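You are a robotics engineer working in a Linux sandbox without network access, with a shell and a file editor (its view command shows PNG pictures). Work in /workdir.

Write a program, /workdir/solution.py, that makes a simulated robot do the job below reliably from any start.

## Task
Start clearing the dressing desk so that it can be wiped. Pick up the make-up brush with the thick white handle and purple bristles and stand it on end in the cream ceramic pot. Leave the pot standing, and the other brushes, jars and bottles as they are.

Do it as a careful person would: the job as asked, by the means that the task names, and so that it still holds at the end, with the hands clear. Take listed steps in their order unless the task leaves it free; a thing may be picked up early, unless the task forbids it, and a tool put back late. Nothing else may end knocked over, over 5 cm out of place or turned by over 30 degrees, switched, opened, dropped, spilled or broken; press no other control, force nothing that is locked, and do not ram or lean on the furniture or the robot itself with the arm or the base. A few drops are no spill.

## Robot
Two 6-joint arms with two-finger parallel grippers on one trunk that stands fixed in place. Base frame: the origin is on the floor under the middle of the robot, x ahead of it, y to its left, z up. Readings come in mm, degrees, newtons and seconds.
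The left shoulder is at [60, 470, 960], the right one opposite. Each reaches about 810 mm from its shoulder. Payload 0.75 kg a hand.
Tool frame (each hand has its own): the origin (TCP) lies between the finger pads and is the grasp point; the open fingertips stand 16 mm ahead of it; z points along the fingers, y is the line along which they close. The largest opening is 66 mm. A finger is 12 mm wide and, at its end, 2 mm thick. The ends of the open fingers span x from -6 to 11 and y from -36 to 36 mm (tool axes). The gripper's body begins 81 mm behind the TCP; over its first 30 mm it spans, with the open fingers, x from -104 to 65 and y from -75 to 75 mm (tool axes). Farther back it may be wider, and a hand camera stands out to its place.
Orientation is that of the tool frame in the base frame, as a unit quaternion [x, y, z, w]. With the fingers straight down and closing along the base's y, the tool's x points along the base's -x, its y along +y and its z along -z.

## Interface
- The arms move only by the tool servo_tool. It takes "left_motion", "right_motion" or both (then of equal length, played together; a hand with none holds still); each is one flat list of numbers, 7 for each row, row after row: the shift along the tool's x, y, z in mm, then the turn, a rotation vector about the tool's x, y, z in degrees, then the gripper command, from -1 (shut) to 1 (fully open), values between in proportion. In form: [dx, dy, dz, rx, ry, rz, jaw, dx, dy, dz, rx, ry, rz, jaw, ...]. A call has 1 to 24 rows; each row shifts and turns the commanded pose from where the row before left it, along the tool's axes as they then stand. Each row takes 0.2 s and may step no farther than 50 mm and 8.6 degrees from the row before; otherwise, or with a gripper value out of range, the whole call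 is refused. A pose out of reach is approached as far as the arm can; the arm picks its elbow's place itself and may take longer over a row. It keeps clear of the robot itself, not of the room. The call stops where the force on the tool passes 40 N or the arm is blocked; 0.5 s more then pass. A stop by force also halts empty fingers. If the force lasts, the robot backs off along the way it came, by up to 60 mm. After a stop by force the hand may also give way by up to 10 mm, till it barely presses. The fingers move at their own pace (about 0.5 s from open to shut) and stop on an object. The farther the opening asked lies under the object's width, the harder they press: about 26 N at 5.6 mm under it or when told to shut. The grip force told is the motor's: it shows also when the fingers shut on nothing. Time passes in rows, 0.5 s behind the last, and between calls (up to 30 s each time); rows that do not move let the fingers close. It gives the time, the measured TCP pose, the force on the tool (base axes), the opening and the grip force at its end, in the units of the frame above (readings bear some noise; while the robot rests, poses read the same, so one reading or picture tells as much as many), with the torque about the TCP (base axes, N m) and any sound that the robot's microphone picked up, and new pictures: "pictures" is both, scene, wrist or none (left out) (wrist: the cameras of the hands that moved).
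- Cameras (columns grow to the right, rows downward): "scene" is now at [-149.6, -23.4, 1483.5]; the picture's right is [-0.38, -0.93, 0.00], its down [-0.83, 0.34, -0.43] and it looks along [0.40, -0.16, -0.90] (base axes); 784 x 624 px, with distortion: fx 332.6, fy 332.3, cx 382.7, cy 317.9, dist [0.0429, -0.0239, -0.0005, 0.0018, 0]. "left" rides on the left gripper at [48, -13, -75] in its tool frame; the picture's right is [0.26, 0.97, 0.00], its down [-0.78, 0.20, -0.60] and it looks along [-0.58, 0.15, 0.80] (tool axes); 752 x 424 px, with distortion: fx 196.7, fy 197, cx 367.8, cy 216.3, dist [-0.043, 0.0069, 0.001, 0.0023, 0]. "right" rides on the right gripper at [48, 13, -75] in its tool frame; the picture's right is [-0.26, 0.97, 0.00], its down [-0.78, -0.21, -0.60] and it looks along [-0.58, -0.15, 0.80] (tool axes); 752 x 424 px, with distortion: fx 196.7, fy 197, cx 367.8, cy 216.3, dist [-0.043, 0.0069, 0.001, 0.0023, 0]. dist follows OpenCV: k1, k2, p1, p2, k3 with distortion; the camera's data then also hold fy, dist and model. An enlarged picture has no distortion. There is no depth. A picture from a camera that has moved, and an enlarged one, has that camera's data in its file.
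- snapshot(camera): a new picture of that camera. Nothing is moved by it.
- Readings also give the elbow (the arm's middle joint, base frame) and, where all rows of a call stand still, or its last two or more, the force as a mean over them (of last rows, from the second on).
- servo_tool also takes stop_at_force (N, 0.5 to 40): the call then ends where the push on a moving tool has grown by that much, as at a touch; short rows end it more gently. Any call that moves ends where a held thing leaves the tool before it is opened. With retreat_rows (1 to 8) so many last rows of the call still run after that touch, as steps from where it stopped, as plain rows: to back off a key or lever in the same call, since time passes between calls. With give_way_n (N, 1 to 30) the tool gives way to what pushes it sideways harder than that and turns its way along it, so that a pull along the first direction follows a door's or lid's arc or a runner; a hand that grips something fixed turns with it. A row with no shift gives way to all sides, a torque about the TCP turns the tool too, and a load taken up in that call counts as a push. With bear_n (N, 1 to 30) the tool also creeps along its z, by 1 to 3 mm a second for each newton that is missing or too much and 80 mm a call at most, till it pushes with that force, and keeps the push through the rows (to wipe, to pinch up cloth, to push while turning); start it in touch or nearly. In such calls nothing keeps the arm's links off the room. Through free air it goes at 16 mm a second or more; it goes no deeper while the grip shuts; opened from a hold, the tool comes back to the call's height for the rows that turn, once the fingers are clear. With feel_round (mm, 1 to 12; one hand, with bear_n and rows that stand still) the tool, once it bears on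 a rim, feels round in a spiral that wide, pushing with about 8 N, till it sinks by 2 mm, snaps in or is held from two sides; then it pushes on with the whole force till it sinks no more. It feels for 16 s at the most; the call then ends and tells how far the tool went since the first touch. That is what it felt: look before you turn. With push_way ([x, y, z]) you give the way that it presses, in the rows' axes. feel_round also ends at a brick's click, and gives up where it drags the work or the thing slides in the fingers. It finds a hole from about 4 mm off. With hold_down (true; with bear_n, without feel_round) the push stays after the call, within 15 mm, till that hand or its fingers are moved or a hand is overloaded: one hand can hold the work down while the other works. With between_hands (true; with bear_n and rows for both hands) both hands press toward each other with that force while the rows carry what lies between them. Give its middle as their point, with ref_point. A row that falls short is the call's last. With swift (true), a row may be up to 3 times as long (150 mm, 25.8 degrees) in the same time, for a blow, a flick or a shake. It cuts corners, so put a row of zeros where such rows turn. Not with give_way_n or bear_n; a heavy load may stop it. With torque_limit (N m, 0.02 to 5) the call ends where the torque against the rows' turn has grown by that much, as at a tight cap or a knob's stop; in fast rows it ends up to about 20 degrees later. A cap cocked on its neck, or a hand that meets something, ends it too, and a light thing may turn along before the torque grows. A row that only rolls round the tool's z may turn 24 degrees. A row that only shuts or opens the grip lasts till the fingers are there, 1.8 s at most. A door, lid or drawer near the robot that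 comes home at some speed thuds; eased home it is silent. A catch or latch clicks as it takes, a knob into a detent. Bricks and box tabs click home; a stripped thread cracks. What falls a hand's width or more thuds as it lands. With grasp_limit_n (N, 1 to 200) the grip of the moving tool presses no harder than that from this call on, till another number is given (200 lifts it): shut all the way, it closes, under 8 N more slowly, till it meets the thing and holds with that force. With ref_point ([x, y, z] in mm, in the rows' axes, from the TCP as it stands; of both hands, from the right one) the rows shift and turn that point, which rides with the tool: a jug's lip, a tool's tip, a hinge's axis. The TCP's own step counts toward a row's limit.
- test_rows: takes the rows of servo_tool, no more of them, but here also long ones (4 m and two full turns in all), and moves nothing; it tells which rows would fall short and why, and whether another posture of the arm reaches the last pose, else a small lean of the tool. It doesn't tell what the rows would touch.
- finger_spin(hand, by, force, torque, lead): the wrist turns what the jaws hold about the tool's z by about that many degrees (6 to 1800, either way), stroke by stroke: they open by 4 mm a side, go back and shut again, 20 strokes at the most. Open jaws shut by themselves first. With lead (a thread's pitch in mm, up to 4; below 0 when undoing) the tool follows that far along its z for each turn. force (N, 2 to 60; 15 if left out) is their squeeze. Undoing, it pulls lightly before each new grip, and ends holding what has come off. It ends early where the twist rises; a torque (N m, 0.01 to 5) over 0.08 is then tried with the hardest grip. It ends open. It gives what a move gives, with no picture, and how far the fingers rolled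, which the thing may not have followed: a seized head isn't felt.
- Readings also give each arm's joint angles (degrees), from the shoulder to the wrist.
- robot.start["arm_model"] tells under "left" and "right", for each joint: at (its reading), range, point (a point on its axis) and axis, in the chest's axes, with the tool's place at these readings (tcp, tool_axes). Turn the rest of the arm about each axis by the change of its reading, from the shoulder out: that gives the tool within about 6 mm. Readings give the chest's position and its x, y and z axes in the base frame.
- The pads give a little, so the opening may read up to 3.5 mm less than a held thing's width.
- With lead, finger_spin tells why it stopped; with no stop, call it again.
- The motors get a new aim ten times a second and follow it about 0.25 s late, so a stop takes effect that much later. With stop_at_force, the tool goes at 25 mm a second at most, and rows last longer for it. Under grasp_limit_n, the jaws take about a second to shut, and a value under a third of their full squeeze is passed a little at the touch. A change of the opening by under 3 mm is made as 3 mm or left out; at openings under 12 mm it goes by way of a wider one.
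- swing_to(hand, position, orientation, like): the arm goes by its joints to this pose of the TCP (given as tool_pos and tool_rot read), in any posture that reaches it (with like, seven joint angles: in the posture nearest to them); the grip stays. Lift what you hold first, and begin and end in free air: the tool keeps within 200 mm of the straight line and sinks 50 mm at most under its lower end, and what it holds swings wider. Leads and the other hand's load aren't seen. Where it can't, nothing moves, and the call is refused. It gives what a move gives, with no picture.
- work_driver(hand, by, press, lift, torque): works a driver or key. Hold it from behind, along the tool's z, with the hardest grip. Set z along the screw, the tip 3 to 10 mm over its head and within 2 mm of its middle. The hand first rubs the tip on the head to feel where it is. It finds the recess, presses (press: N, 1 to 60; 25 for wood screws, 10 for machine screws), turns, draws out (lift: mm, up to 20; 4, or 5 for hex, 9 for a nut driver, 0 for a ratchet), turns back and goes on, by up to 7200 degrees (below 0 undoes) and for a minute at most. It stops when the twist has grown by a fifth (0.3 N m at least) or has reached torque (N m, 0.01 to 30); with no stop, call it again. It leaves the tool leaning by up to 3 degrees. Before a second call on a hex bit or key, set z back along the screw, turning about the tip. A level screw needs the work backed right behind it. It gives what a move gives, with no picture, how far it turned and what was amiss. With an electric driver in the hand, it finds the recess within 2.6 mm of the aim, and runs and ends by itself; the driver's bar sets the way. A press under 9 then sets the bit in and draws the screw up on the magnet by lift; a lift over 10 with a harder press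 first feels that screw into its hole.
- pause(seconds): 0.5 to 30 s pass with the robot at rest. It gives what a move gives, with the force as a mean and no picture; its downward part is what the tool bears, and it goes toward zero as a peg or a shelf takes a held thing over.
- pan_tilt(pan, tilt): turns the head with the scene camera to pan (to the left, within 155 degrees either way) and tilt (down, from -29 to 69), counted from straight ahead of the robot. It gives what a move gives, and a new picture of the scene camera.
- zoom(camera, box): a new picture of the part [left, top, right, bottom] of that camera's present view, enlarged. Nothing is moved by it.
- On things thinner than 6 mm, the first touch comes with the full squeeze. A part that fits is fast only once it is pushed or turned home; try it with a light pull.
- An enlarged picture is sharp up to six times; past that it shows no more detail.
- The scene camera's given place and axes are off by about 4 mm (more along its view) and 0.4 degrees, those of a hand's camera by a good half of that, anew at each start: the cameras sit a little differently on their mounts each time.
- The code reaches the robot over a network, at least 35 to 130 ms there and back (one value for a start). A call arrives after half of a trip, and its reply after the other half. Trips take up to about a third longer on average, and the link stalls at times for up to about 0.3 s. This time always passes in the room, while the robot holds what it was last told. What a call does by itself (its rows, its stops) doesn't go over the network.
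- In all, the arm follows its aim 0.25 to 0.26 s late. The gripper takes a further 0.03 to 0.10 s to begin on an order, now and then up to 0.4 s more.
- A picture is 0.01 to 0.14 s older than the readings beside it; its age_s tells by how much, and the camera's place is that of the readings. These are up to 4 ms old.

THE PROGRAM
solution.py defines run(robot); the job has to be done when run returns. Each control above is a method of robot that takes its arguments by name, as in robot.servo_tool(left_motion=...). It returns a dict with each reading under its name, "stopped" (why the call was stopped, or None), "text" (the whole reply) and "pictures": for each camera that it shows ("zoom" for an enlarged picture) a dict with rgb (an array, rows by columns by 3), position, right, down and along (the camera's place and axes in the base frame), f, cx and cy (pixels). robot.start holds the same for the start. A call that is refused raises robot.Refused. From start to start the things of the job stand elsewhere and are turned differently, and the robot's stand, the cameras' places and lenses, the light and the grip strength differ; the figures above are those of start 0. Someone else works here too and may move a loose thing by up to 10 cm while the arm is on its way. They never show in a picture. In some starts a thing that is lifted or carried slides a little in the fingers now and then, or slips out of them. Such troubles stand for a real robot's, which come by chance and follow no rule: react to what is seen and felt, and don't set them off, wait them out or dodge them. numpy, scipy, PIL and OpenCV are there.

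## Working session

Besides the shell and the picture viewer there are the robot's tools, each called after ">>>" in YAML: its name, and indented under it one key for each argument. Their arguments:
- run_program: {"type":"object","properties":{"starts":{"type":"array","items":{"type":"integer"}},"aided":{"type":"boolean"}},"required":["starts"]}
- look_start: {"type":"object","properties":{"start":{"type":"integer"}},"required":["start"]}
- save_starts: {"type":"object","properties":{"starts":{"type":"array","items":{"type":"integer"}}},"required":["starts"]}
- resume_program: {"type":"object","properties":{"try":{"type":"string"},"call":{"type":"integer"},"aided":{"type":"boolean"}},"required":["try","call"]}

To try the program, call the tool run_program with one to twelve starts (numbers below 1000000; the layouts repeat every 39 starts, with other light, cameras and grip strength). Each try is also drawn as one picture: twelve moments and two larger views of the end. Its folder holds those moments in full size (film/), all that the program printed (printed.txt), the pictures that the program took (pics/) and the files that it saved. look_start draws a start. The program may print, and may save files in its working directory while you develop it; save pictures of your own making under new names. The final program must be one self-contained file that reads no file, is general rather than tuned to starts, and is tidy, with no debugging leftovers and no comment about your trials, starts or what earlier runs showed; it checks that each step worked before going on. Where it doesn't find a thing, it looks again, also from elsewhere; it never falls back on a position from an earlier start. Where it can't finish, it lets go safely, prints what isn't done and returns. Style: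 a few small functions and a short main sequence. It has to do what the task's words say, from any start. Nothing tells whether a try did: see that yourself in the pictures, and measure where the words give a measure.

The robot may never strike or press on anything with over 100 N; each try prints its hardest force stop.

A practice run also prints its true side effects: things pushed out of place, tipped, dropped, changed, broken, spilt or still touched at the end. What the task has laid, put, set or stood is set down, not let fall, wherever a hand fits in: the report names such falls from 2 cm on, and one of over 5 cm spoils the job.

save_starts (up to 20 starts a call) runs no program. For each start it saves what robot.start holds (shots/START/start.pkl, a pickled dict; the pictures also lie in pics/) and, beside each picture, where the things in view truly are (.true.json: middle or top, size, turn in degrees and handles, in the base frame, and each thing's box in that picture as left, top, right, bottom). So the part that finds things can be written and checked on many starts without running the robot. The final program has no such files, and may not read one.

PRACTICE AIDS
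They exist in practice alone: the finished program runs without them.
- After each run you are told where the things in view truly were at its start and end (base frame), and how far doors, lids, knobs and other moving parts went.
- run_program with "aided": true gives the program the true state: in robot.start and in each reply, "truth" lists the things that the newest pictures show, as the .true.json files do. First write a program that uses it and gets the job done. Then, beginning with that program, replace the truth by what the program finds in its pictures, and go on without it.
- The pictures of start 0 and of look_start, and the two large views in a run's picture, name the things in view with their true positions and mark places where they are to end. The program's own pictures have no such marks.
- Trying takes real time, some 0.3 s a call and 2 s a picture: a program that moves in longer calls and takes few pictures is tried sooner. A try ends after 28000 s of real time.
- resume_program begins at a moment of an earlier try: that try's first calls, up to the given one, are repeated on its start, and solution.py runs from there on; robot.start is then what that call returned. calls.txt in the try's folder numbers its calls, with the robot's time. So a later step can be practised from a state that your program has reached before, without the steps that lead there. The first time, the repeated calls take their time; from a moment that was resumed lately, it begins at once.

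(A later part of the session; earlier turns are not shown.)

View /workdir/pics/a.png

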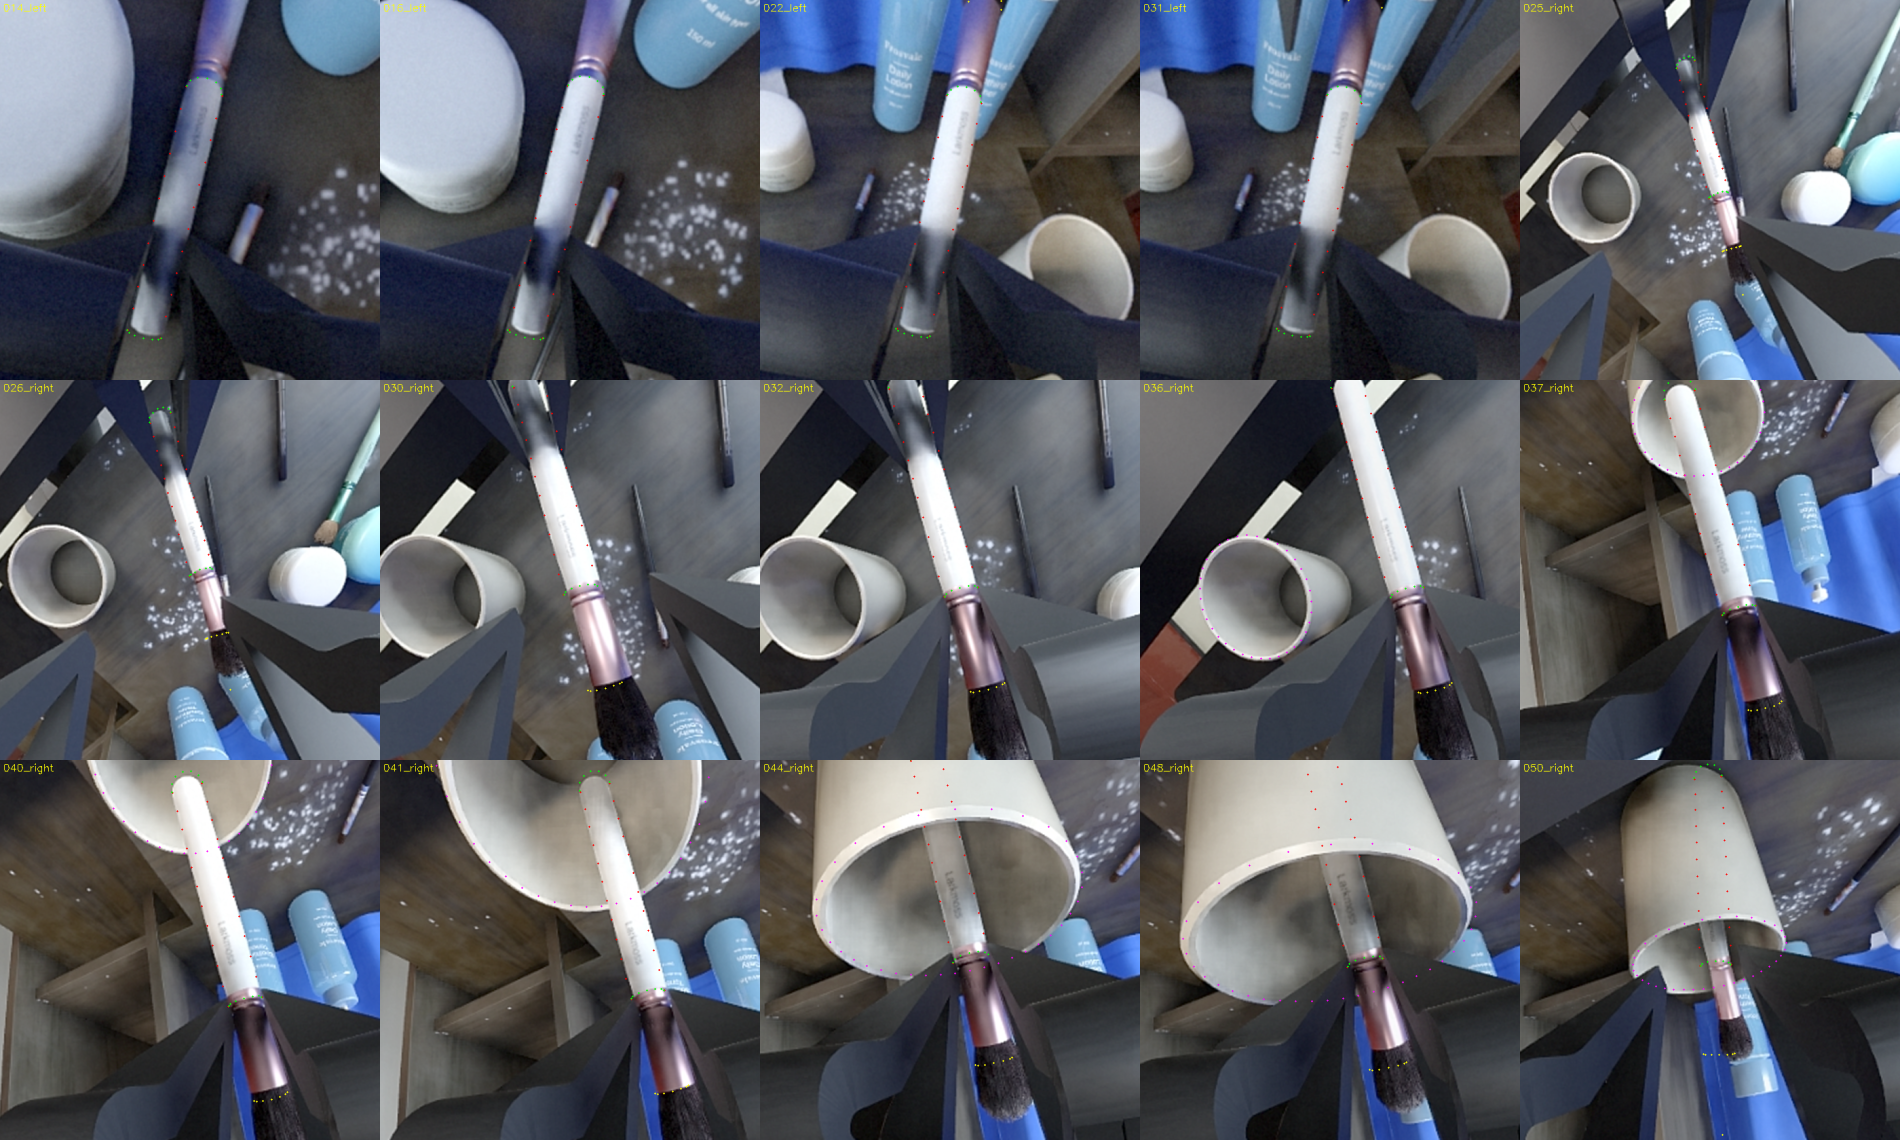

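```bash
cd /workdir && ls && cat vision.py && cat exp_common.py
```

```text
draw.py
exp_common.py
fr.py
geo.py
geo2.py
kin.py
lib.py
mont.py
pics
runs
shots
solution.py
start0
t1.py
t2.py
t3.py
vis0.py
vision.py
import cv2
import numpy as np
from scipy.spatial.transform import Rotation as Rot

UP = np.array([0.0, 0.0, 1.0])
DESK = 750.0
HANDLE, FERRULE, LENGTH = 90.5, 128.0, 161.0
FOOT_RADIUS, NECK_RADIUS = 6.2, 6.7
POT_RADIUS, POT_WALL, POT_HEIGHT, POT_FLOOR = 39.0, 3.5, 95.0, 5.0
RNG = np.random.default_rng(0)


def unit(v):
    return v / np.linalg.norm(v, axis=-1, keepdims=True)


class View:
    """A picture with its camera; looks up colour features where points of the room appear."""

    def __init__(self, picture, shift=0.0):
        self.picture = picture
        self.eye = np.asarray(picture["position"]) + shift
        self.axes = np.array([picture[k] for k in ("right", "down", "along")])
        rgb = cv2.GaussianBlur(picture["rgb"].astype(np.float32) / 255, (0, 0), 0.8)
        r, g, b = cv2.split(rgb)
        low, high = rgb.min(2), rgb.max(2)
        self.bright = high
        self.white = low - 0.5 * (high - low)
        self.purple = ((r + b) / 2 - g) / (rgb.mean(2) + 0.1)
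        self.warm = (r - b) / (rgb.mean(2) + 0.1)

    def pixels(self, points):
        cam = self.picture
        x, y, z = np.moveaxis((points - self.eye) @ self.axes.T, -1, 0)
        x, y = x / np.maximum(z, 1), y / np.maximum(z, 1)
        k1, k2, p1, p2, k3 = cam.get("dist", np.zeros(5))
        rr = x * x + y * y
        gain = 1 + rr * (k1 + rr * (k2 + rr * k3))
        u = x * gain + 2 * p1 * x * y + p2 * (rr + 2 * x * x)
        v = y * gain + 2 * p2 * x * y + p1 * (rr + 2 * y * y)
        return cam["cx"] + cam["f"] * u, cam["cy"] + cam.get("fy", cam["f"]) * v

    def read(self, feature, points):
        u, v = (a.astype(np.float32) for a in self.pixels(points))
        return cv2.remap(feature, u, v, cv2.INTER_LINEAR, borderMode=cv2.BORDER_REPLICATE)


def best_fit(score, guesses, step):
    """Climb from the best guess; score(guesses, slack) probes edges slack mm to either side."""
    values = np.concatenate([score(part, 2.5) for part in np.array_split(guesses, len(guesses) // 4000 + 1)])
    best, spread = guesses[values.argmax()], np.diag(np.square(step))
    for slack in np.geomspace(2.5, 1.0, 12):
        tries = RNG.multivariate_normal(best, spread, 400, check_valid="ignore")
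        elite = tries[np.argsort(score(tries, slack))[-30:]]
        spread = (elite - best).T @ (elite - best) / len(elite) * 0.8 + spread * 0.2
        best = elite.mean(0)
    return best, float(score(best[None], 1.8)[0])


def brush_score(view, poses, slack):
    """How well white handle, purple ferrule and dark head show at poses (neck point, direction)."""
    axis = unit(poses[:, None, 3:])
    foot = poses[:, None, :3] - HANDLE * axis
    side = unit(np.cross(axis, foot - view.eye))
    front = np.cross(axis, side)

    def read(feature, along, across=0.0, out=0.0):
        along, across, out = (np.asarray(a, float).reshape(-1, 1) for a in (along, across, out))
        return view.read(feature, foot + along * axis + across * side + out * front)

    along = np.linspace(5, HANDLE - 4, 12)
    radius = np.interp(along, [0, HANDLE], [FOOT_RADIUS, NECK_RADIUS])
    flanks = sum(np.tanh(4 * (read(view.white, along, sign * (radius - slack))
                              - read(view.white, along, sign * (radius + slack)))) for sign in (1, -1))
    facing = (unit(view.eye - foot) * axis).sum(2, keepdims=True)
    end = foot + np.tanh(4 * facing) * 0.7 * FOOT_RADIUS * front + np.array([[-2], [0], [2]]) * side
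    tip = np.tanh(4 * (view.read(view.white, end + 1.5 * slack * axis) - view.read(view.white, end - 1.5 * slack * axis)))
    band = [-3, 0, 3]
    neck = np.tanh(4 * (read(view.white, HANDLE - slack, band, 6) - read(view.white, HANDLE + slack, band, 6)))
    tint = read(view.purple, along[3:]).mean(1)
    ferrule = np.tanh(6 * (read(view.purple, np.linspace(HANDLE + 3, FERRULE - 8, 6), 0, 6) - tint[:, None]))
    core = np.tanh(3 * read(view.white, along))
    return (0.2 * flanks.mean(1) + 0.1 * tip.mean(1) + 0.12 * neck.mean(1) + 0.2 * ferrule.mean(1)
            + 0.18 * core.mean(1) - 2 * np.maximum(abs(tint) - 0.06, 0))


def track_brush(view, neck, axis, reach, turn):
    """Fit the brush near an expected pose, within about reach mm and turn degrees."""
    start = np.r_[neck, axis]
    spread = np.repeat([reach, np.radians(turn)], 3)

    def score(poses, slack):
        return brush_score(view, poses, slack) - 0.01 * (((poses - start) / spread) ** 2).sum(1)

    guesses = start + RNG.normal(size=(int(150 * reach + 1000), 6)) * spread * 0.7
    pose, _ = best_fit(score, guesses, np.minimum(spread, np.repeat([4, 0.06], 3)))
    return pose[:3], unit(pose[3:]), float(brush_score(view, pose[None], 1.8)[0])


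def level_grid(x, y, z, step):
    xs, ys = np.meshgrid(np.arange(*x, step), np.arange(*y, step))
    return np.stack([xs, ys, np.full(xs.shape, z)], -1)


def search_brush(view, x, y):
    """Find the brush lying on the desk within the given ranges."""
    grid = level_grid(x, y, DESK + NECK_RADIUS, 3.0)
    white = view.read(view.white, grid)
    ridge = cv2.morphologyEx(white, cv2.MORPH_TOPHAT, np.ones((7, 7)))
    middles = grid.reshape(-1, 3)[np.argsort(ridge.ravel())[-800:]]
    angles = np.radians(np.arange(0, 360, 5))
    axes = np.stack([np.cos(angles), np.sin(angles), 0 * angles], 1)
    necks = middles[:, None] + axes * HANDLE / 2
    guesses = np.concatenate([necks, np.broadcast_to(axes, necks.shape)], 2).reshape(-1, 6)
    pose, value = best_fit(lambda p, slack: brush_score(view, p, slack), guesses, [3, 3, 0, 0.04, 0.04, 0])
    return pose[:3], unit(pose[3:]), value


def pot_score(view, poses, slack):
    """How well the pot's rim and outline show at poses (middle of the rim, upward axis)."""
    top, axis = poses[:, None, :3], unit(poses[:, None, 3:])
    side = unit(np.cross(axis, top - view.eye))
    away = np.cross(side, axis)
    angles = np.radians(np.arange(0, 360, 10))[:, None]
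    ring = np.cos(angles) * away + np.sin(angles) * side
    inside, crest, outside = (view.read(view.white, top + (POT_RADIUS + d) * ring)
                              for d in (-POT_WALL - slack, -POT_WALL / 2, slack))
    rim = np.tanh(6 * (crest - inside)) + np.tanh(6 * (crest - outside))
    spine = top - np.linspace(5, 65, 6)[:, None] * axis
    gap = np.linalg.norm(np.cross(top - view.eye, axis), axis=2, keepdims=True)
    cosine = np.minimum(POT_RADIUS / gap, 1)
    outline = 0
    for sign in (1, -1):
        out = sign * side * np.sqrt(1 - cosine ** 2) - away * cosine
        outline += np.tanh(4 * (view.read(view.white, spine + (POT_RADIUS - slack) * out)
                                - view.read(view.white, spine + (POT_RADIUS + slack) * out)))
    cream = np.tanh(8 * view.read(view.warm, top + 0.7 * POT_RADIUS * ring[:, ::3]))
    return 0.3 * rim.mean(1) + 0.12 * outline.mean(1) + 0.16 * cream.mean(1)


def search_pot(view, x, y):
    """Find the middle of the rim of the pot standing on the desk within the given ranges."""
    grid = level_grid(x, y, DESK + POT_HEIGHT, 3.0)
    tops = grid[view.read(view.warm, grid) * view.read(view.bright, grid) > -0.02]
    guesses = np.c_[tops, np.broadcast_to(UP, tops.shape)]
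    pose, value = best_fit(lambda p, slack: pot_score(view, p, slack), guesses, [3, 3, 0, 0, 0, 0])
    return pose[:3], value


def track_pot(view, top, reach):
    start = np.r_[top, UP]
    spread = np.array([reach, reach, 8, 0.08, 0.08, 1e-6])

    def score(poses, slack):
        return pot_score(view, poses, slack) - 0.01 * (((poses - start) / spread) ** 2).sum(1)

    pose, _ = best_fit(score, start + RNG.normal(size=(8000, 6)) * spread * 0.7, [3, 3, 3, 0.04, 0.04, 0])
    return pose[:3], float(pot_score(view, pose[None], 1.8)[0])
import numpy as np, pickle, atexit
from scipy.spatial.transform import Rotation as Rot
UP=np.array([0,0,1.])
LOG=[]
def unit(v): v=np.asarray(v,float); return v/np.linalg.norm(v)
def frame(z,y):
    z=unit(z);y=unit(np.array(y,float)-z*(np.array(y,float)@z))
    return Rot.from_matrix(np.c_[np.cross(y,z),y,z])
def heading(az,el=0):
    a,e=np.radians([az,el]); return np.array([np.cos(a)*np.cos(e),np.sin(a)*np.cos(e),np.sin(e)])
def grasp(d,tilt,roll=0):
    y=Rot.from_rotvec(d*np.radians(roll)).apply(unit(np.cross(d,UP)))
    return frame(np.cross(d,y),y)*Rot.from_rotvec([0,np.radians(tilt),0])
class Arm:
    def __init__(s,robot,h):
        s.robot=robot;s.h=h;s.read(robot.start);s.jaw=s.r[h+'_gripper_width']/33-1;s.cp,s.cR=s.p,s.R
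    def read(s,r):
        s.r=r;s.p,s.R=np.array(r[s.h+'_tool_pos']), Rot.from_quat(r[s.h+'_tool_rot'])
    def go(s,p,R=None,jaw=None,step=30,turn=8,hold=0,**kw):
        if jaw is not None:s.jaw=jaw/33-1
        if R is None: R=s.cR
        p=np.array(p,float)
        n=int(max(1,np.ceil(np.linalg.norm(p-s.cp)/step),np.ceil(np.degrees((s.cR.inv()*R).magnitude())/turn)))
        rv=(s.cR.inv()*R).as_rotvec()/n; dp=(p-s.cp)/n
        rows=[];C=s.cR
        for i in range(n):
            rows.append([*C.inv().apply(dp),*np.degrees(rv),s.jaw]); C=C*Rot.from_rotvec(rv)
        rows+=[[0]*6+[s.jaw]]*hold
        for i in range(0,len(rows),24):
            r=s.robot.servo_tool(**{s.h+'_motion':[float(v) for row in rows[i:i+24] for v in row]},**kw)
        s.read(r); s.cp,s.cR=p,R
        LOG.append((s.h,p,R.as_quat(),s.p,s.R.as_quat(),r[s.h+'_joint angles'],r[s.h+'_force'],r['time']))
        pickle.dump(LOG,open('log.pkl','wb'))
        print(r['time'],s.h,s.p,'err',(s.p-p).round(1),np.degrees((s.R*R.inv()).as_rotvec()).round(1),r['stopped'],r[s.h+'_force'],r[s.h+'_joint angles'],r[s.h+'_gripper_width'],r[s.h+'_finger_force'])
        extra=[l for l in r['text'].split('\n') if not l.startswith(('left','right','chest','head','time'))]
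        if extra: print('   ',extra)
        return r
    def to(s,p,R,n=2,**kw):
        s.go(p,R)
        for i in range(n): r=s.go(s.cp+p-s.p,R*s.R.inv()*s.cR,**(kw if i==n-1 else {}))
        return r
def truth(r,name):
    for t in r.get('truth',[]):
        if t['name']==name: return t
def zoom_at(robot,cam,p,half=66):
    d=np.array(p)-cam['position']; u=cam['cx']+cam['f']*(d@cam['right'])/(d@cam['along']); v=cam['cy']+cam['f']*(d@cam['down'])/(d@cam['along'])
    return robot.zoom(camera='scene',box=[int(u-half),int(v-half*.8),int(u+half),int(v+half*.8)])
```

```bash
cd /workdir && cat solution.py | sed -n '1,400p' | tail -n 120; cat t3.py; cat kin.py; cat lib.py vis0.py draw.py mont.py
```

```text
import numpy as np, pickle, atexit
from scipy.spatial.transform import Rotation as Rot
UP=np.array([0,0,1.])
LOG=[]
def unit(v): v=np.asarray(v,float); return v/np.linalg.norm(v)
def frame(z,y):
    z=unit(z);y=unit(np.array(y,float)-z*(np.array(y,float)@z))
    return Rot.from_matrix(np.c_[np.cross(y,z),y,z])
def heading(az,el=0):
    a,e=np.radians([az,el]); return np.array([np.cos(a)*np.cos(e),np.sin(a)*np.cos(e),np.sin(e)])
def grasp(d,tilt,roll=0):
    y=Rot.from_rotvec(d*np.radians(roll)).apply(unit(np.cross(d,UP)))
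    return frame(np.cross(d,y),y)*Rot.from_rotvec([0,np.radians(tilt),0])
class Arm:
    def __init__(s,robot,h):
        s.robot=robot;s.h=h;s.read(robot.start);s.jaw=s.r[h+'_gripper_width']/33-1;s.cp,s.cR=s.p,s.R
    def read(s,r):
        s.r=r;s.p,s.R=np.array(r[s.h+'_tool_pos']), Rot.from_quat(r[s.h+'_tool_rot'])
    def go(s,p,R=None,jaw=None,step=30,turn=8,hold=0,**kw):
        if jaw is not None:s.jaw=jaw/33-1
        if R is None: R=s.cR
        p=np.array(p,float)
        n=int(max(1,np.ceil(np.linalg.norm(p-s.cp)/step),np.ceil(np.degrees((s.cR.inv()*R).magnitude())/turn)))
        rv=(s.cR.inv()*R).as_rotvec()/n; dp=(p-s.cp)/n
        rows=[];C=s.cR
        for i in range(n):
            rows.append([*C.inv().apply(dp),*np.degrees(rv),s.jaw]); C=C*Rot.from_rotvec(rv)
        rows+=[[0]*6+[s.jaw]]*hold
        for i in range(0,len(rows),24):
            r=s.robot.servo_tool(**{s.h+'_motion':[float(v) for row in rows[i:i+24] for v in row]},**kw)
        s.read(r); s.cp,s.cR=p,R
        LOG.append((s.h,p,R.as_quat(),s.p,s.R.as_quat(),r[s.h+'_joint angles'],r[s.h+'_force'],r['time']))
        pickle.dump(LOG,open('log.pkl','wb'))
        print(r['time'],s.h,s.p,'err',(s.p-p).round(1),np.degrees((s.R*R.inv()).as_rotvec()).round(1),r['stopped'],r[s.h+'_force'],r[s.h+'_joint angles'],r[s.h+'_gripper_width'],r[s.h+'_finger_force'])
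        extra=[l for l in r['text'].split('\n') if not l.startswith(('left','right','chest','head','time'))]
        if extra: print('   ',extra)
        return r
    def to(s,p,R,n=2,**kw):
        s.go(p,R)
        for i in range(n): r=s.go(s.cp+p-s.p,R*s.R.inv()*s.cR,**(kw if i==n-1 else {}))
        return r
def truth(r,name):
    for t in r.get('truth',[]):
        if t['name']==name: return t
def zoom_at(robot,cam,p,half=66):
    d=np.array(p)-cam['position']; u=cam['cx']+cam['f']*(d@cam['right'])/(d@cam['along']); v=cam['cy']+cam['f']*(d@cam['down'])/(d@cam['along'])
    return robot.zoom(camera='scene',box=[int(u-half),int(v-half*.8),int(u+half),int(v+half*.8)])
def run(robot):
    L=Arm(robot,'left');R=Arm(robot,'right')
    R.go([260,-330,1060],frame(heading(10,-50),[0,1,0]),jaw=40,pictures='wrist')
    L.go([280,230,1030],frame(heading(-10,-50),[0,1,0]),jaw=28,pictures='wrist')
    r=robot.pan_tilt(pan=-5,tilt=52); cam=r['pictures']['scene']
    t=truth(r,'blush brush'); c=np.array(t['centre']); b=heading(t['yaw']+180)
    pot=np.array(truth(r,'brush pot')['centre'])
    zoom_at(robot,cam,[380,-60,780],130)
    G=grasp(b,33); z=G.apply([0,0,1]); print(G.as_matrix())
    g=c-50*b; g[2]=757; g=g-G.apply([4,0,10])
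    L.go([300,150,980],G*Rot.from_rotvec([0,0,-np.pi/2]))
    L.go(g-60*z+UP*50,G,pictures='wrist')
    L.go(g-25*z+UP*10,G,pictures='wrist')
    L.to(g+UP*10,G,pictures='wrist')
    L.go(L.cp-UP*14,pictures='wrist')
    robot.zoom(camera='left',box=[200,0,550,260])
    L.go(L.cp,jaw=0,hold=3,pictures='wrist')
    L.go(L.cp+UP*50-b*15,pictures='wrist',step=10)
    robot.zoom(camera='left',box=[270,0,500,240])
    L.go(L.cp+UP*60-b*80,step=20)
    d=heading(-25,20); H=np.array([330,-20,920.])
    GL=grasp(d,33); GR=grasp(-d,42,0)
    L.to(H-72*d-GL.apply([4,0,10]),GL,pictures='both')
    zoom_at(robot,cam,H)
    zr=GR.apply([0,0,1]); h=H-GR.apply([3,0,4])
    R.go(h+UP*80+[0,-120,0],GR,jaw=50)
    R.go(h+UP*70,GR,pictures='wrist')
    R.go(h+UP*35,GR,pictures='wrist')
    R.to(h,GR,pictures='both')
    robot.snapshot(camera='left')
    R.go(R.cp,jaw=0,hold=3,pictures='wrist')
    L.go(L.cp,jaw=40,hold=2,pictures='wrist')
    L.go(L.cp-GL.apply([0,0,60]))
    L.go([250,250,1030],GL,pictures='both')
    robot.snapshot(camera='right')
    I=frame(heading(-5,-50),heading(85))
    v=I.apply(heading(0,42)); print('down dir',v)
    rim=np.r_[pot[:2],845]
    tcp=lambda foot: foot-102*v-I.apply([3,0,4])
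    R.go(tcp(rim+UP*50)-heading(-5)*50+[0,40,0],I,pictures='both')
    R.to(tcp(rim+UP*25),I,pictures='both')
    R.go(R.cp-UP*60,step=10,pictures='wrist')
    R.to(tcp(rim-UP*80),I,pictures='both')
    for i in range(4): R.go(R.cp-UP*4,pictures='wrist')
    R.go(R.cp,jaw=30,hold=3,pictures='wrist')
    R.go(R.cp-I.apply([0,0,70]),step=10,pictures='wrist')
    R.go([200,-330,1060],I,pictures='both')
    zoom_at(robot,cam,rim)
from draw import *
from mont import mont
np.set_printoptions(precision=2)
def edges(G,w):
    A,B,C,D=G[0:3],G[3:6],G[6:9],G[9:12]
    t=np.linspace(0.1,0.95,10)[:,None]; u=np.linspace(.25,.75,3)[:,None]
    P=np.r_[B+t*(C-B),A+u*(B-A),A+[0,1,0]+t*(D-A)]
    N=np.r_[[[-.6,-.8,0]]*10,[[0,-1,0.0]]*3,[[1,0,.3]]*10]
    P=P+[0,w/2,0]
    return np.r_[P,P*[1,-1,1]],np.r_[N,N*[1,-1,1]]
def fscore(view,p,R,w,G,offs,slack):
    P,N=edges(G,w); P=p+R.apply(P); N=R.apply(N)*slack*.6; o=R.apply(offs)[:,None]
    return np.tanh(5*abs(view.read(view.bright,P+N-o)-view.read(view.bright,P-N-o))).mean(1)
data=[]
for s in range(39):
    d,T=load(s)
    data.append((V.View(d['pictures']['left']),np.array(d['left_tool_pos']),Rot.from_quat(d['left_tool_rot']),66))
G=np.array([11,0,16,2.7,0,16,-16.3,5,-30,17.5,14,-15.])
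for it in range(4):
    offs=[];vals=[]
    for v,p,R,w in data:
        o,val=V.best_fit(lambda o,sl:fscore(v,p,R,w,G,o,sl)-0.001*(o**2).sum(1),V.RNG.normal(size=(3000,3))*2.5,[1,1,1]); offs.append(o); vals.append(val)
    offs=np.array(offs); m=np.median(offs,0); print('mean',m,'sd',offs.std(0),np.mean(vals),np.min(vals))
    offs-=m*[1,0,1]; G=G-np.tile(m*[1,0,1],4)
    def gs(Gs,sl): return np.array([np.mean([fscore(v,p,R,w,g,o[None],sl)[0] for (v,p,R,w),o in zip(data[it%2::2],offs[it%2::2])]) for g in Gs])
    from scipy.optimize import minimize
    free=[0,3,6,7,9,10]
    def f(x):
        g=G.copy(); g[free]=x; return -gs([g],1.2)[0]
    G[free]=minimize(f,G[free],method='Nelder-Mead',options=dict(maxfev=400,initial_simplex=np.r_[[G[free]],G[free]+np.eye(6)])).x
    print(G)
print(offs[[1,2]])
ims=[]
for (v,p,R,w),o in list(zip(data,offs))[:6]:
    im=draw(v,k=2); P,N=edges(G,w)
    for q in np.stack(v.pixels(p+R.apply(P-o)),1): cv2.circle(im,tuple(np.round(q*2+.5).astype(int)),1,(0,0,255),-1)
    ims.append(im[250:750,300:1000])
mont(ims,'pics/a.png',3,600)
import numpy as np
from scipy.spatial.transform import Rotation as Rot
from lib import *
SH={'left':np.array([60,470,960.]),'right':np.array([60,-470,960.])}
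def unit(v): v=np.asarray(v,float); return v/np.linalg.norm(v)
def posture(h,p,R):
    x,y,z=R.T
    w=p-200*z-SH[h]; d=np.linalg.norm(w)
    side=unit(np.cross([0,0,1],w))
    a=np.arccos(np.clip((300**2+d*d-306**2)/(600*d),-1,1))
    f=Rot.from_rotvec(side*a).apply(w/d)
    bend=np.degrees(np.arccos(f@z))
    ax=unit(np.cross(f,z))
    r4=np.degrees(np.arctan2(np.cross(side,ax)@f,side@ax))
    r6=np.degrees(np.arctan2(np.cross(ax,y)@z,ax@y))
    return d,r4,bend,r6
if __name__=='__main__':
    for s in [0,9]:
        d,T=load(s)
        for h in SH:
            print(np.round(posture(h,np.array(d[h+'_tool_pos']),Rot.from_quat(d[h+'_tool_rot']).as_matrix()),1),d[h+'_joint angles'])
    b=np.array([np.cos(np.radians(-20)),np.sin(np.radians(-20)),0]); l=np.array([-b[1],b[0],0])
    rel=[]
    for s in range(39):
        d,T=load(s); c=np.array(T['blush brush']['centre']); p=np.array(T['brush pot']['centre'])
        rel.append([(p-c)@b,(p-c)@l,np.linalg.norm((p-SH['left'])[:2]),np.linalg.norm((p-SH['right'])[:2]),*(p-c)[:2]])
    print(np.round(rel))
    for cx in [431,481,531]:
        for cy in [-79,-29,22]:
            g=np.array([cx,cy,768.])-45*b
            for t in [25,35]:
                z=np.sin(np.radians(t))*b-np.cos(np.radians(t))*np.array([0,0,1])
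                print(cx,cy,t,np.round(posture('left',g,np.c_[np.cross(l,z),l,z])),end='  ')
            print()
    d,T=load(0)
    import json
    cam=json.load(open('runs/003_start0/pics/005_zoom.json'))
    def bp(u,v,z,cam=cam):
        r=np.array(cam['along'])+np.array(cam['right'])*(u-cam['cx'])/cam['f']+np.array(cam['down'])*(v-cam['cy'])/cam['f']
        return np.round(cam['position']+r*(z-cam['position'][2])/r[2],1)
    print('desk',bp(538,580,750),bp(10,580,750),bp(505,370,750),bp(548,370,750),bp(530,250,750),'curtain',bp(300,300,765),bp(520,280,765))
    cam=json.load(open('runs/003_start0/pics/004_zoom.json'))
    P=[bp(u,v,757,cam) for u,v in [(274,592),(334,462),(351,422),(364,385)]]
    print(P,[np.linalg.norm(q-P[0]) for q in P])
import pickle, json, numpy as np, cv2
def load(s):
    d=pickle.load(open(f'shots/{s}/start.pkl','rb'))
    T={}
    for c in ['scene','left','right']:
        for t in json.load(open(f'shots/{s}/pics/000_{c}.true.json'))['things']:
            T.setdefault(t['name'],dict(t)).setdefault('boxes',{})[c]=t.get('box')
    return d,T
from lib import *
from scipy.spatial.transform import Rotation as Rot
def project(cam,P):
    d=np.asarray(P,float)-cam['position']
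    z=d@np.asarray(cam['along']); x=d@np.asarray(cam['right'])/z; y=d@np.asarray(cam['down'])/z
    k1,k2,p1,p2,k3=cam.get('dist',np.zeros(5)); r=x*x+y*y; g=1+r*(k1+r*(k2+r*k3))
    return np.stack([cam['cx']+cam['f']*(x*g+2*p1*x*y+p2*(r+2*x*x)),cam['cy']+cam.get('fy',cam['f'])*(y*g+2*p2*x*y+p1*(r+2*y*y))],-1)
def pic(path):
    cam=json.load(open(path.replace('.png','.json')))
    cam={k:(np.array(v,float) if isinstance(v,list) else v) for k,v in cam.items()}
    cam['rgb']=cv2.imread(path)[:,:,::-1].copy()
    return cam
from vis0 import *
import vision as V
np.set_printoptions(suppress=True,precision=1,linewidth=200)
def draw(view,brush=None,pot=None,crop=None,k=2,text=''):
    im=(255*(view.picture['rgb']/255.)**0.7).astype(np.uint8)[:,:,::-1]
    im=cv2.resize(im,None,fx=k,fy=k,interpolation=cv2.INTER_CUBIC)
    px=lambda P:(np.stack(view.pixels(np.asarray(P)),-1)+0.5)*k-0.5
    allp=[]
    def dots(P,col):
        for q in px(P): cv2.circle(im,tuple(np.round(np.clip(q,-1e4,1e4)).astype(int)),1,col,-1); allp.append(q)
    if brush is not None:
        neck,ax=brush[:2]; foot=neck-V.HANDLE*ax; side=V.unit(np.cross(ax,foot-view.eye)); front=np.cross(ax,side)
        s=np.linspace(0,V.HANDLE,12); r=np.interp(s,[0,V.HANDLE],[V.FOOT_RADIUS,V.NECK_RADIUS])
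        for sg in(1,-1): dots(foot+s[:,None]*ax+sg*r[:,None]*side,(0,0,255))
        a=np.linspace(-1.5,1.5,7)[:,None]
        for s0,col in((0,(0,255,0)),(V.HANDLE,(0,255,0)),(V.FERRULE,(0,255,255))): dots(foot+s0*ax+6.5*(np.sin(a)*side+np.cos(a)*front),col)
        dots([foot+V.LENGTH*ax],(0,255,255))
    if pot is not None:
        a=np.radians(np.arange(0,360,10)); dots(pot+39*np.stack([np.cos(a),np.sin(a),0*a],1),(255,0,255))
    if crop and allp:
        c=np.clip((np.min(allp,0)+np.max(allp,0))/2,crop/2,np.array(im.shape[1::-1])-crop/2); im=cv2.getRectSubPix(im,(crop,crop),tuple(np.round(c)+.5))
    cv2.putText(im,text,(4,16),0,0.5,(0,255,255),1)
    return im
import sys,cv2,numpy as np
def mont(files,out,cols=2,w=784,gamma=1.0):
    ims=[]
    for f in files:
        im=cv2.imread(f) if isinstance(f,str) else f
        if gamma!=1: im=(255*(im/255.)**gamma).astype(np.uint8)
        im=cv2.resize(im,(w,int(im.shape[0]*w/im.shape[1])),interpolation=cv2.INTER_AREA if im.shape[1]>w else cv2.INTER_CUBIC)
        if isinstance(f,str): cv2.putText(im,'/'.join(f.split('/')[-3::2]),(4,16),0,0.5,(0,255,255),1)
        ims.append(im)
    h=max(i.shape[0] for i in ims)
    ims=[np.pad(i,((0,h-i.shape[0]),(0,0),(0,0))) for i in ims]
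    while len(ims)%cols: ims.append(ims[0]*0)
    cv2.imwrite(out,np.vstack([np.hstack(ims[i:i+cols]) for i in range(0,len(ims),cols)]))
if __name__=='__main__':
    mont(sys.argv[5:],sys.argv[1],int(sys.argv[2]),int(sys.argv[3]),float(sys.argv[4]))
```

```bash
cd /workdir && ls runs/005_start2 runs/005_start2/film && cat runs/005_start2/printed.txt | cut -c1-260 && ls runs
```

```text
runs/005_start2:
calls.txt
film
film.png
log.pkl
pics
printed.txt
solution.py

runs/005_start2/film:
00_0s.png
01_5s.png
02_17s.png
03_22s.png
04_23s.png
05_28s.png
06_38s.png
07_40s.png
08_43s.png
09_48s.png
10_57s.png
11_58s.png
1.8 right [ 261.1 -329.4 1061.8] err [1.1 0.6 1.8] [-0.   0.5 -0.1] None [4.3, 7.1, 7.1] [57.5, -42.6, 0.0, 133.6, -31.6, 63.7, 63.2] 40.0 0.1
3.6 left [ 280.   228.4 1027.9] err [ 0.  -1.6 -2.1] [0.3 0.5 0.5] None [5.5, -11.6, 3.2] [66.8, -20.4, 0.0, 125.8, -39.3, 57.7, 81.5] 28.1 0.0
[[ 7.88092544e-01 -3.42020143e-01  5.11793282e-01]
 [-2.86842228e-01 -9.39692621e-01 -1.86277521e-01]
 [ 5.44639035e-01 -1.38777878e-17 -8.38670568e-01]]
8.4 left [297.6 151.6 982.4] err [-2.4  1.6  2.4] [-0.3 -0.2 -0.2] None [-7.0, 12.0, -2.3] [64.3, -4.9, 0.0, 117.4, -31.5, 46.8, -28.3] 28.1 0.0
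11.6 left [344.1  55.1 866.9] err [-0.9  2.8  3.4] [-0.2 -0.1  0.3] None [-7.1, 13.1, 2.9] [64.4, 23.9, 0.0, 102.1, -40.7, 36.1, -105.7] 28.1 0.1
12.8 left [361.3  48.2 799.6] err [-1.7  2.4  5.4] [-0.1 -0.   0.1] None [-6.6, 12.7, 4.9] [62.7, 34.0, 0.0, 100.0, -48.8, 29.5, -97.4] 28.1 0.0
13.6 left [374.1  43.8 777.5] err [-1.6  2.7  4.3] [ 0. -0. -0.] None [-7.6, 11.9, 6.5] [61.4, 38.2, 0.0, 97.2, -50.6, 27.8, -96.4] 28.1 0.1
14.3 left [376.6  40.2 772.7] err [-0.8  1.8  3.8] [-0.1 -0.1 -0. ] None [-6.9, 12.6, 5.8] [61.4, 39.4, 0.0, 96.0, -50.7, 27.8, -96.3] 28.1 0.0
15.1 left [376.8  40.  772.7] err [0.3 0.7 3.3] [-0.2 -0.2  0.1] None [-1.3, 4.0, 3.4] [61.4, 39.5, 0.0, 96.0, -50.8, 27.8, -96.2] 28.1 0.0
15.9 left [377.2  38.9 767.1] err [ 0.7 -0.4 11.7] [-0.8 -0.5  0.2] None [-10.7, 13.6, 15.8] [61.5, 40.3, 0.0, 95.9, -53.0, 27.1, -93.5] 28.6 1.4
16.8 left [379.3  40.4 767.2] err [ 2.8  1.1 11.8] [-0.4 -0.6  0.5] stopped in row 1 (left hand): the force on the tool passed its limit at 40 N (the readings are from after the stop); the commanded pose is now the measured one [-0.6, 2.6, 0.3] [61.2, 40.4, 0.
    ['stops so far: 1, the hardest at 40 N', 'stopped in row 1 (left hand): the force on the tool passed its limit at 40 N (the readings are from after the stop); the commanded pose is now the measured one']
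18.6 left [363.4  47.9 804.5] err [ 1.   3.4 -0.9] [0.7 0.1 0.2] None [8.2, -13.4, -10.1] [62.5, 33.8, 0.0, 99.0, -46.6, 30.9, -100.1] 11.8 30.1
    ['stops so far: 1, the hardest at 40 N']
20.3 left [290.   74.3 867.5] err [2.7 2.5 2.1] [ 0.6 -0.5  0. ] None [5.6, -14.5, -6.8] [70.7, 18.3, 0.0, 111.3, -45.0, 37.5, -96.1] 11.8 30.3
    ['stops so far: 1, the hardest at 40 N']
21.6 left [260.3  18.7 915.1] err [ 1.   5.7 16.9] [-0.6 -0.6  0.3] None [-1.3, 13.9, 2.9] [82.0, 19.3, 0.0, 110.1, -75.3, 44.4, -67.4] 11.8 29.9
    ['stops so far: 1, the hardest at 40 N']
22.4 left [260.5  13.5 897.9] err [ 2.3  6.2 16.6] [-0.6 -0.9  0.6] None [-3.1, 14.3, 4.4] [82.0, 22.2, 0.0, 109.2, -76.5, 44.1, -65.7] 11.8 30.1
    ['stops so far: 1, the hardest at 40 N']
23.1 left [258.9  11.6 897.2] err [ 1.9  4.8 15.6] [-0.6 -0.9  0.7] None [-2.5, 14.5, 2.2] [82.1, 22.3, 0.0, 109.0, -76.3, 43.8, -65.8] 11.8 29.9
    ['stops so far: 1, the hardest at 40 N']
25.6 right [ 310.7 -163.7 1022.9] err [-23.2 -21.9  20.3] [-0.5 -8.4  0.8] stopped in row 9 (right hand): the force on the tool passed its limit at 40 N (the readings are from after the stop); the commanded pose is now the measured one [-3.6, 3.3, 4.5] [43.6, 
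    ['stops so far: 2, the hardest at 40 N', 'stopped in row 9 (right hand): the force on the tool passed its limit at 40 N (the readings are from after the stop); the commanded pose is now the measured one']
27.2 right [ 314.3  -56.2 1019.9] err [-19.6 -34.4  27.3] [ -1.4 -11.1  -0.4] None [-12.8, -17.6, -8.8] [53.6, 24.8, 0.0, 63.6, 11.8, 90.4, 78.5] 49.9 0.1
    ['stops so far: 2, the hardest at 40 N']
28.2 right [321.1 -53.6 990.1] err [-12.8 -31.8  32.5] [ -1.1 -11.5  -0.5] None [3.1, 3.8, 7.4] [53.2, 26.0, 0.0, 67.3, 11.8, 85.2, 77.0] 49.9 0.1
    ['stops so far: 2, the hardest at 40 N']
29.2 right [328.9 -54.2 956.7] err [ -5.  -32.4  34.1] [ -1.1 -11.5  -0.4] None [1.9, 3.9, 7.1] [52.4, 27.7, 0.0, 71.0, 11.9, 80.2, 75.1] 49.9 0.0
    ['stops so far: 2, the hardest at 40 N']
30.1 right [338.3 -24.8 918.6] err [ -0.6 -35.4  30.1] [ -1.6 -11.7  -0.4] None [-16.1, -19.9, -3.1] [50.2, 41.4, 0.0, 56.6, 20.9, 88.3, 73.5] 49.9 0.1
    ['stops so far: 2, the hardest at 40 N']
30.9 right [336.1 -22.4 919.1] err [  1.7 -36.   26.6] [ -1.6 -11.3  -0.5] None [-2.1, -3.1, 1.3] [50.3, 41.6, 0.0, 56.2, 21.6, 88.5, 73.5] 49.9 0.1
    ['stops so far: 2, the hardest at 40 N']
32.6 right [335.4 -21.5 919.1] err [  1.  -35.1  26.6] [ -1.7 -11.2  -0.4] None [-7.8, -10.0, 0.1] [50.4, 41.6, 0.0, 56.2, 21.6, 88.4, 73.6] 12.8 29.6
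    ['stops so far: 2, the hardest at 40 N']
34.0 left [258.7  10.2 898.2] err [ 1.7  3.4 16.6] [-1.1 -1.1  0.5] None [0.7, -8.3, 1.2] [82.2, 22.4, 0.0, 108.8, -76.7, 43.8, -65.4] 39.8 0.0
    ['stops so far: 2, the hardest at 40 N']
35.2 left [215.9  31.5 923.7] err [2.3 4.5 6. ] [-0.1 -1.2  0.6] None [2.2, -15.8, -5.6] [88.3, 15.8, 0.0, 113.1, -71.0, 49.3, -68.0] 39.8 0.0
    ['stops so far: 2, the hardest at 40 N']
37.7 left [ 246.7  253.  1044.2] err [-3.3  3.  14.2] [-1.1 -0.8  0.4] None [3.9, -11.2, 2.9] [74.9, -38.0, 0.0, 141.9, -54.5, 49.5, -102.3] 39.8 0.0
    ['stops so far: 2, the hardest at 40 N']
down dir [-0.13864351  0.01212973 -0.99026807]
40.4 right [203.6 -81.  996. ] err [-18.5 -27.1  -5. ] [ -2.7 -11.   -0.5] None [0.9, 17.6, -1.2] [91.5, 14.1, 0.0, 98.4, -51.0, 82.3, 110.6] 12.8 30.1
    ['stops so far: 2, the hardest at 40 N']
41.6 right [ 255.7 -126.8  984.5] err [-16.2 -28.6   8.5] [ -2.7 -11.3  -0.8] None [-0.2, 15.8, -1.2] [83.6, 7.8, 0.0, 110.0, -54.5, 73.6, 110.8] 12.8 30.0
    ['stops so far: 2, the hardest at 40 N']
42.6 right [ 273.1 -105.7  986.4] err [-14.9 -36.1  18.9] [ -1.5 -11.9  -0.4] None [-4.7, -13.1, -2.0] [77.3, 8.2, 0.0, 103.3, -43.8, 67.8, 99.3] 12.8 30.0
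    ['stops so far: 2, the hardest at 40 N']
43.4 right [274.3 -97.  975.6] err [-12.5 -34.9  18.5] [ -1.  -11.4  -0.1] None [-3.3, -15.0, -3.5] [77.1, 10.8, 0.0, 101.4, -42.8, 67.6, 99.1] 12.8 30.4
    ['stops so far: 2, the hardest at 40 N']
45.2 right [286.7 -94.7 922. ] err [ -0.1 -32.6  24.9] [ -0.6 -11.3  -0.5] None [-0.4, 3.3, 6.5] [75.4, 16.1, 0.0, 105.1, -46.1, 60.0, 105.4] 12.8 29.8
    ['stops so far: 2, the hardest at 40 N']
46.1 right [ 277.4 -128.2  893.5] err [  5.5 -30.   22.5] [  0.1 -10.9  -0.7] None [1.5, 1.6, 4.6] [79.9, 17.1, 0.0, 117.1, -62.5, 60.4, 126.3] 12.6 30.1
    ['stops so far: 2, the hardest at 40 N']
47.1 right [ 275.6 -106.4  868.1] err [  9.3 -38.2  19.6] [ -1.7 -12.   -0.3] None [-4.5, -12.1, 2.0] [77.4, 21.3, 0.0, 110.4, -51.7, 56.6, 114.4] 12.6 30.1
    ['stops so far: 2, the hardest at 40 N']
47.9 right [273.5 -98.4 868.5] err [ 10.9 -38.4  17.1] [ -1.8 -11.7  -0.8] None [-2.2, -13.1, 2.4] [77.3, 21.5, 0.0, 109.2, -50.1, 55.7, 114.2] 12.6 30.3
    ['stops so far: 2, the hardest at 40 N']
48.7 right [273.4 -97.7 865.4] err [ 10.8 -37.7  18. ] [ -1.8 -11.6  -0.8] None [-4.0, -14.0, 4.6] [77.3, 22.0, 0.0, 109.0, -50.1, 55.5, 114.4] 12.6 29.9
    ['stops so far: 2, the hardest at 40 N']
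49.5 right [274.5 -96.3 864.7] err [ 11.9 -36.3  21.3] [ -1.8 -11.9  -0.4] None [-3.4, -11.4, 7.6] [77.3, 22.2, 0.0, 109.0, -50.7, 55.2, 114.5] 12.6 30.8
    ['stops so far: 2, the hardest at 40 N']
50.3 right [277.2 -95.7 863.8] err [ 14.6 -35.7  24.4] [ -1.5 -12.   -0.3] None [-2.2, -6.1, 8.3] [77.0, 22.4, 0.0, 109.0, -51.2, 54.8, 115.0] 12.6 29.3
    ['stops so far: 2, the hardest at 40 N']
51.0 right [277.7 -94.6 859. ] err [ 15.1 -34.6  23.6] [ -1.1 -12.   -0.7] None [-0.1, -3.3, 7.7] [76.9, 23.0, 0.0, 109.0, -51.6, 54.2, 115.9] 12.6 29.8
    ['stops so far: 2, the hardest at 40 N']
52.6 right [276.3 -93.4 857.1] err [ 13.7 -33.4  21.7] [ -0.8 -11.5  -0.5] None [-0.5, 1.8, 4.8] [76.9, 23.1, 0.0, 109.0, -51.3, 53.5, 115.8] 29.5 0.2
    ['stops so far: 2, the hardest at 40 N']
54.6 right [221.6 -93.9 882.6] err [  3.8 -37.8  -6.4] [ -3.2 -11.3  -0.4] None [0.9, -2.4, -10.3] [84.9, 19.6, 0.0, 108.7, -45.9, 62.3, 115.2] 29.5 0.1
    ['stops so far: 2, the hardest at 40 N']
57.4 right [ 167.3 -355.8 1064.3] err [-32.7 -25.8   4.3] [ -1.  -11.4  -0.2] None [-1.3, 10.2, 5.3] [110.6, -43.0, 0.0, 139.0, -47.0, 105.9, 111.4] 29.5 0.0
    ['stops so far: 2, the hardest at 40 N']
003_start0
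004_start1
005_start2
```

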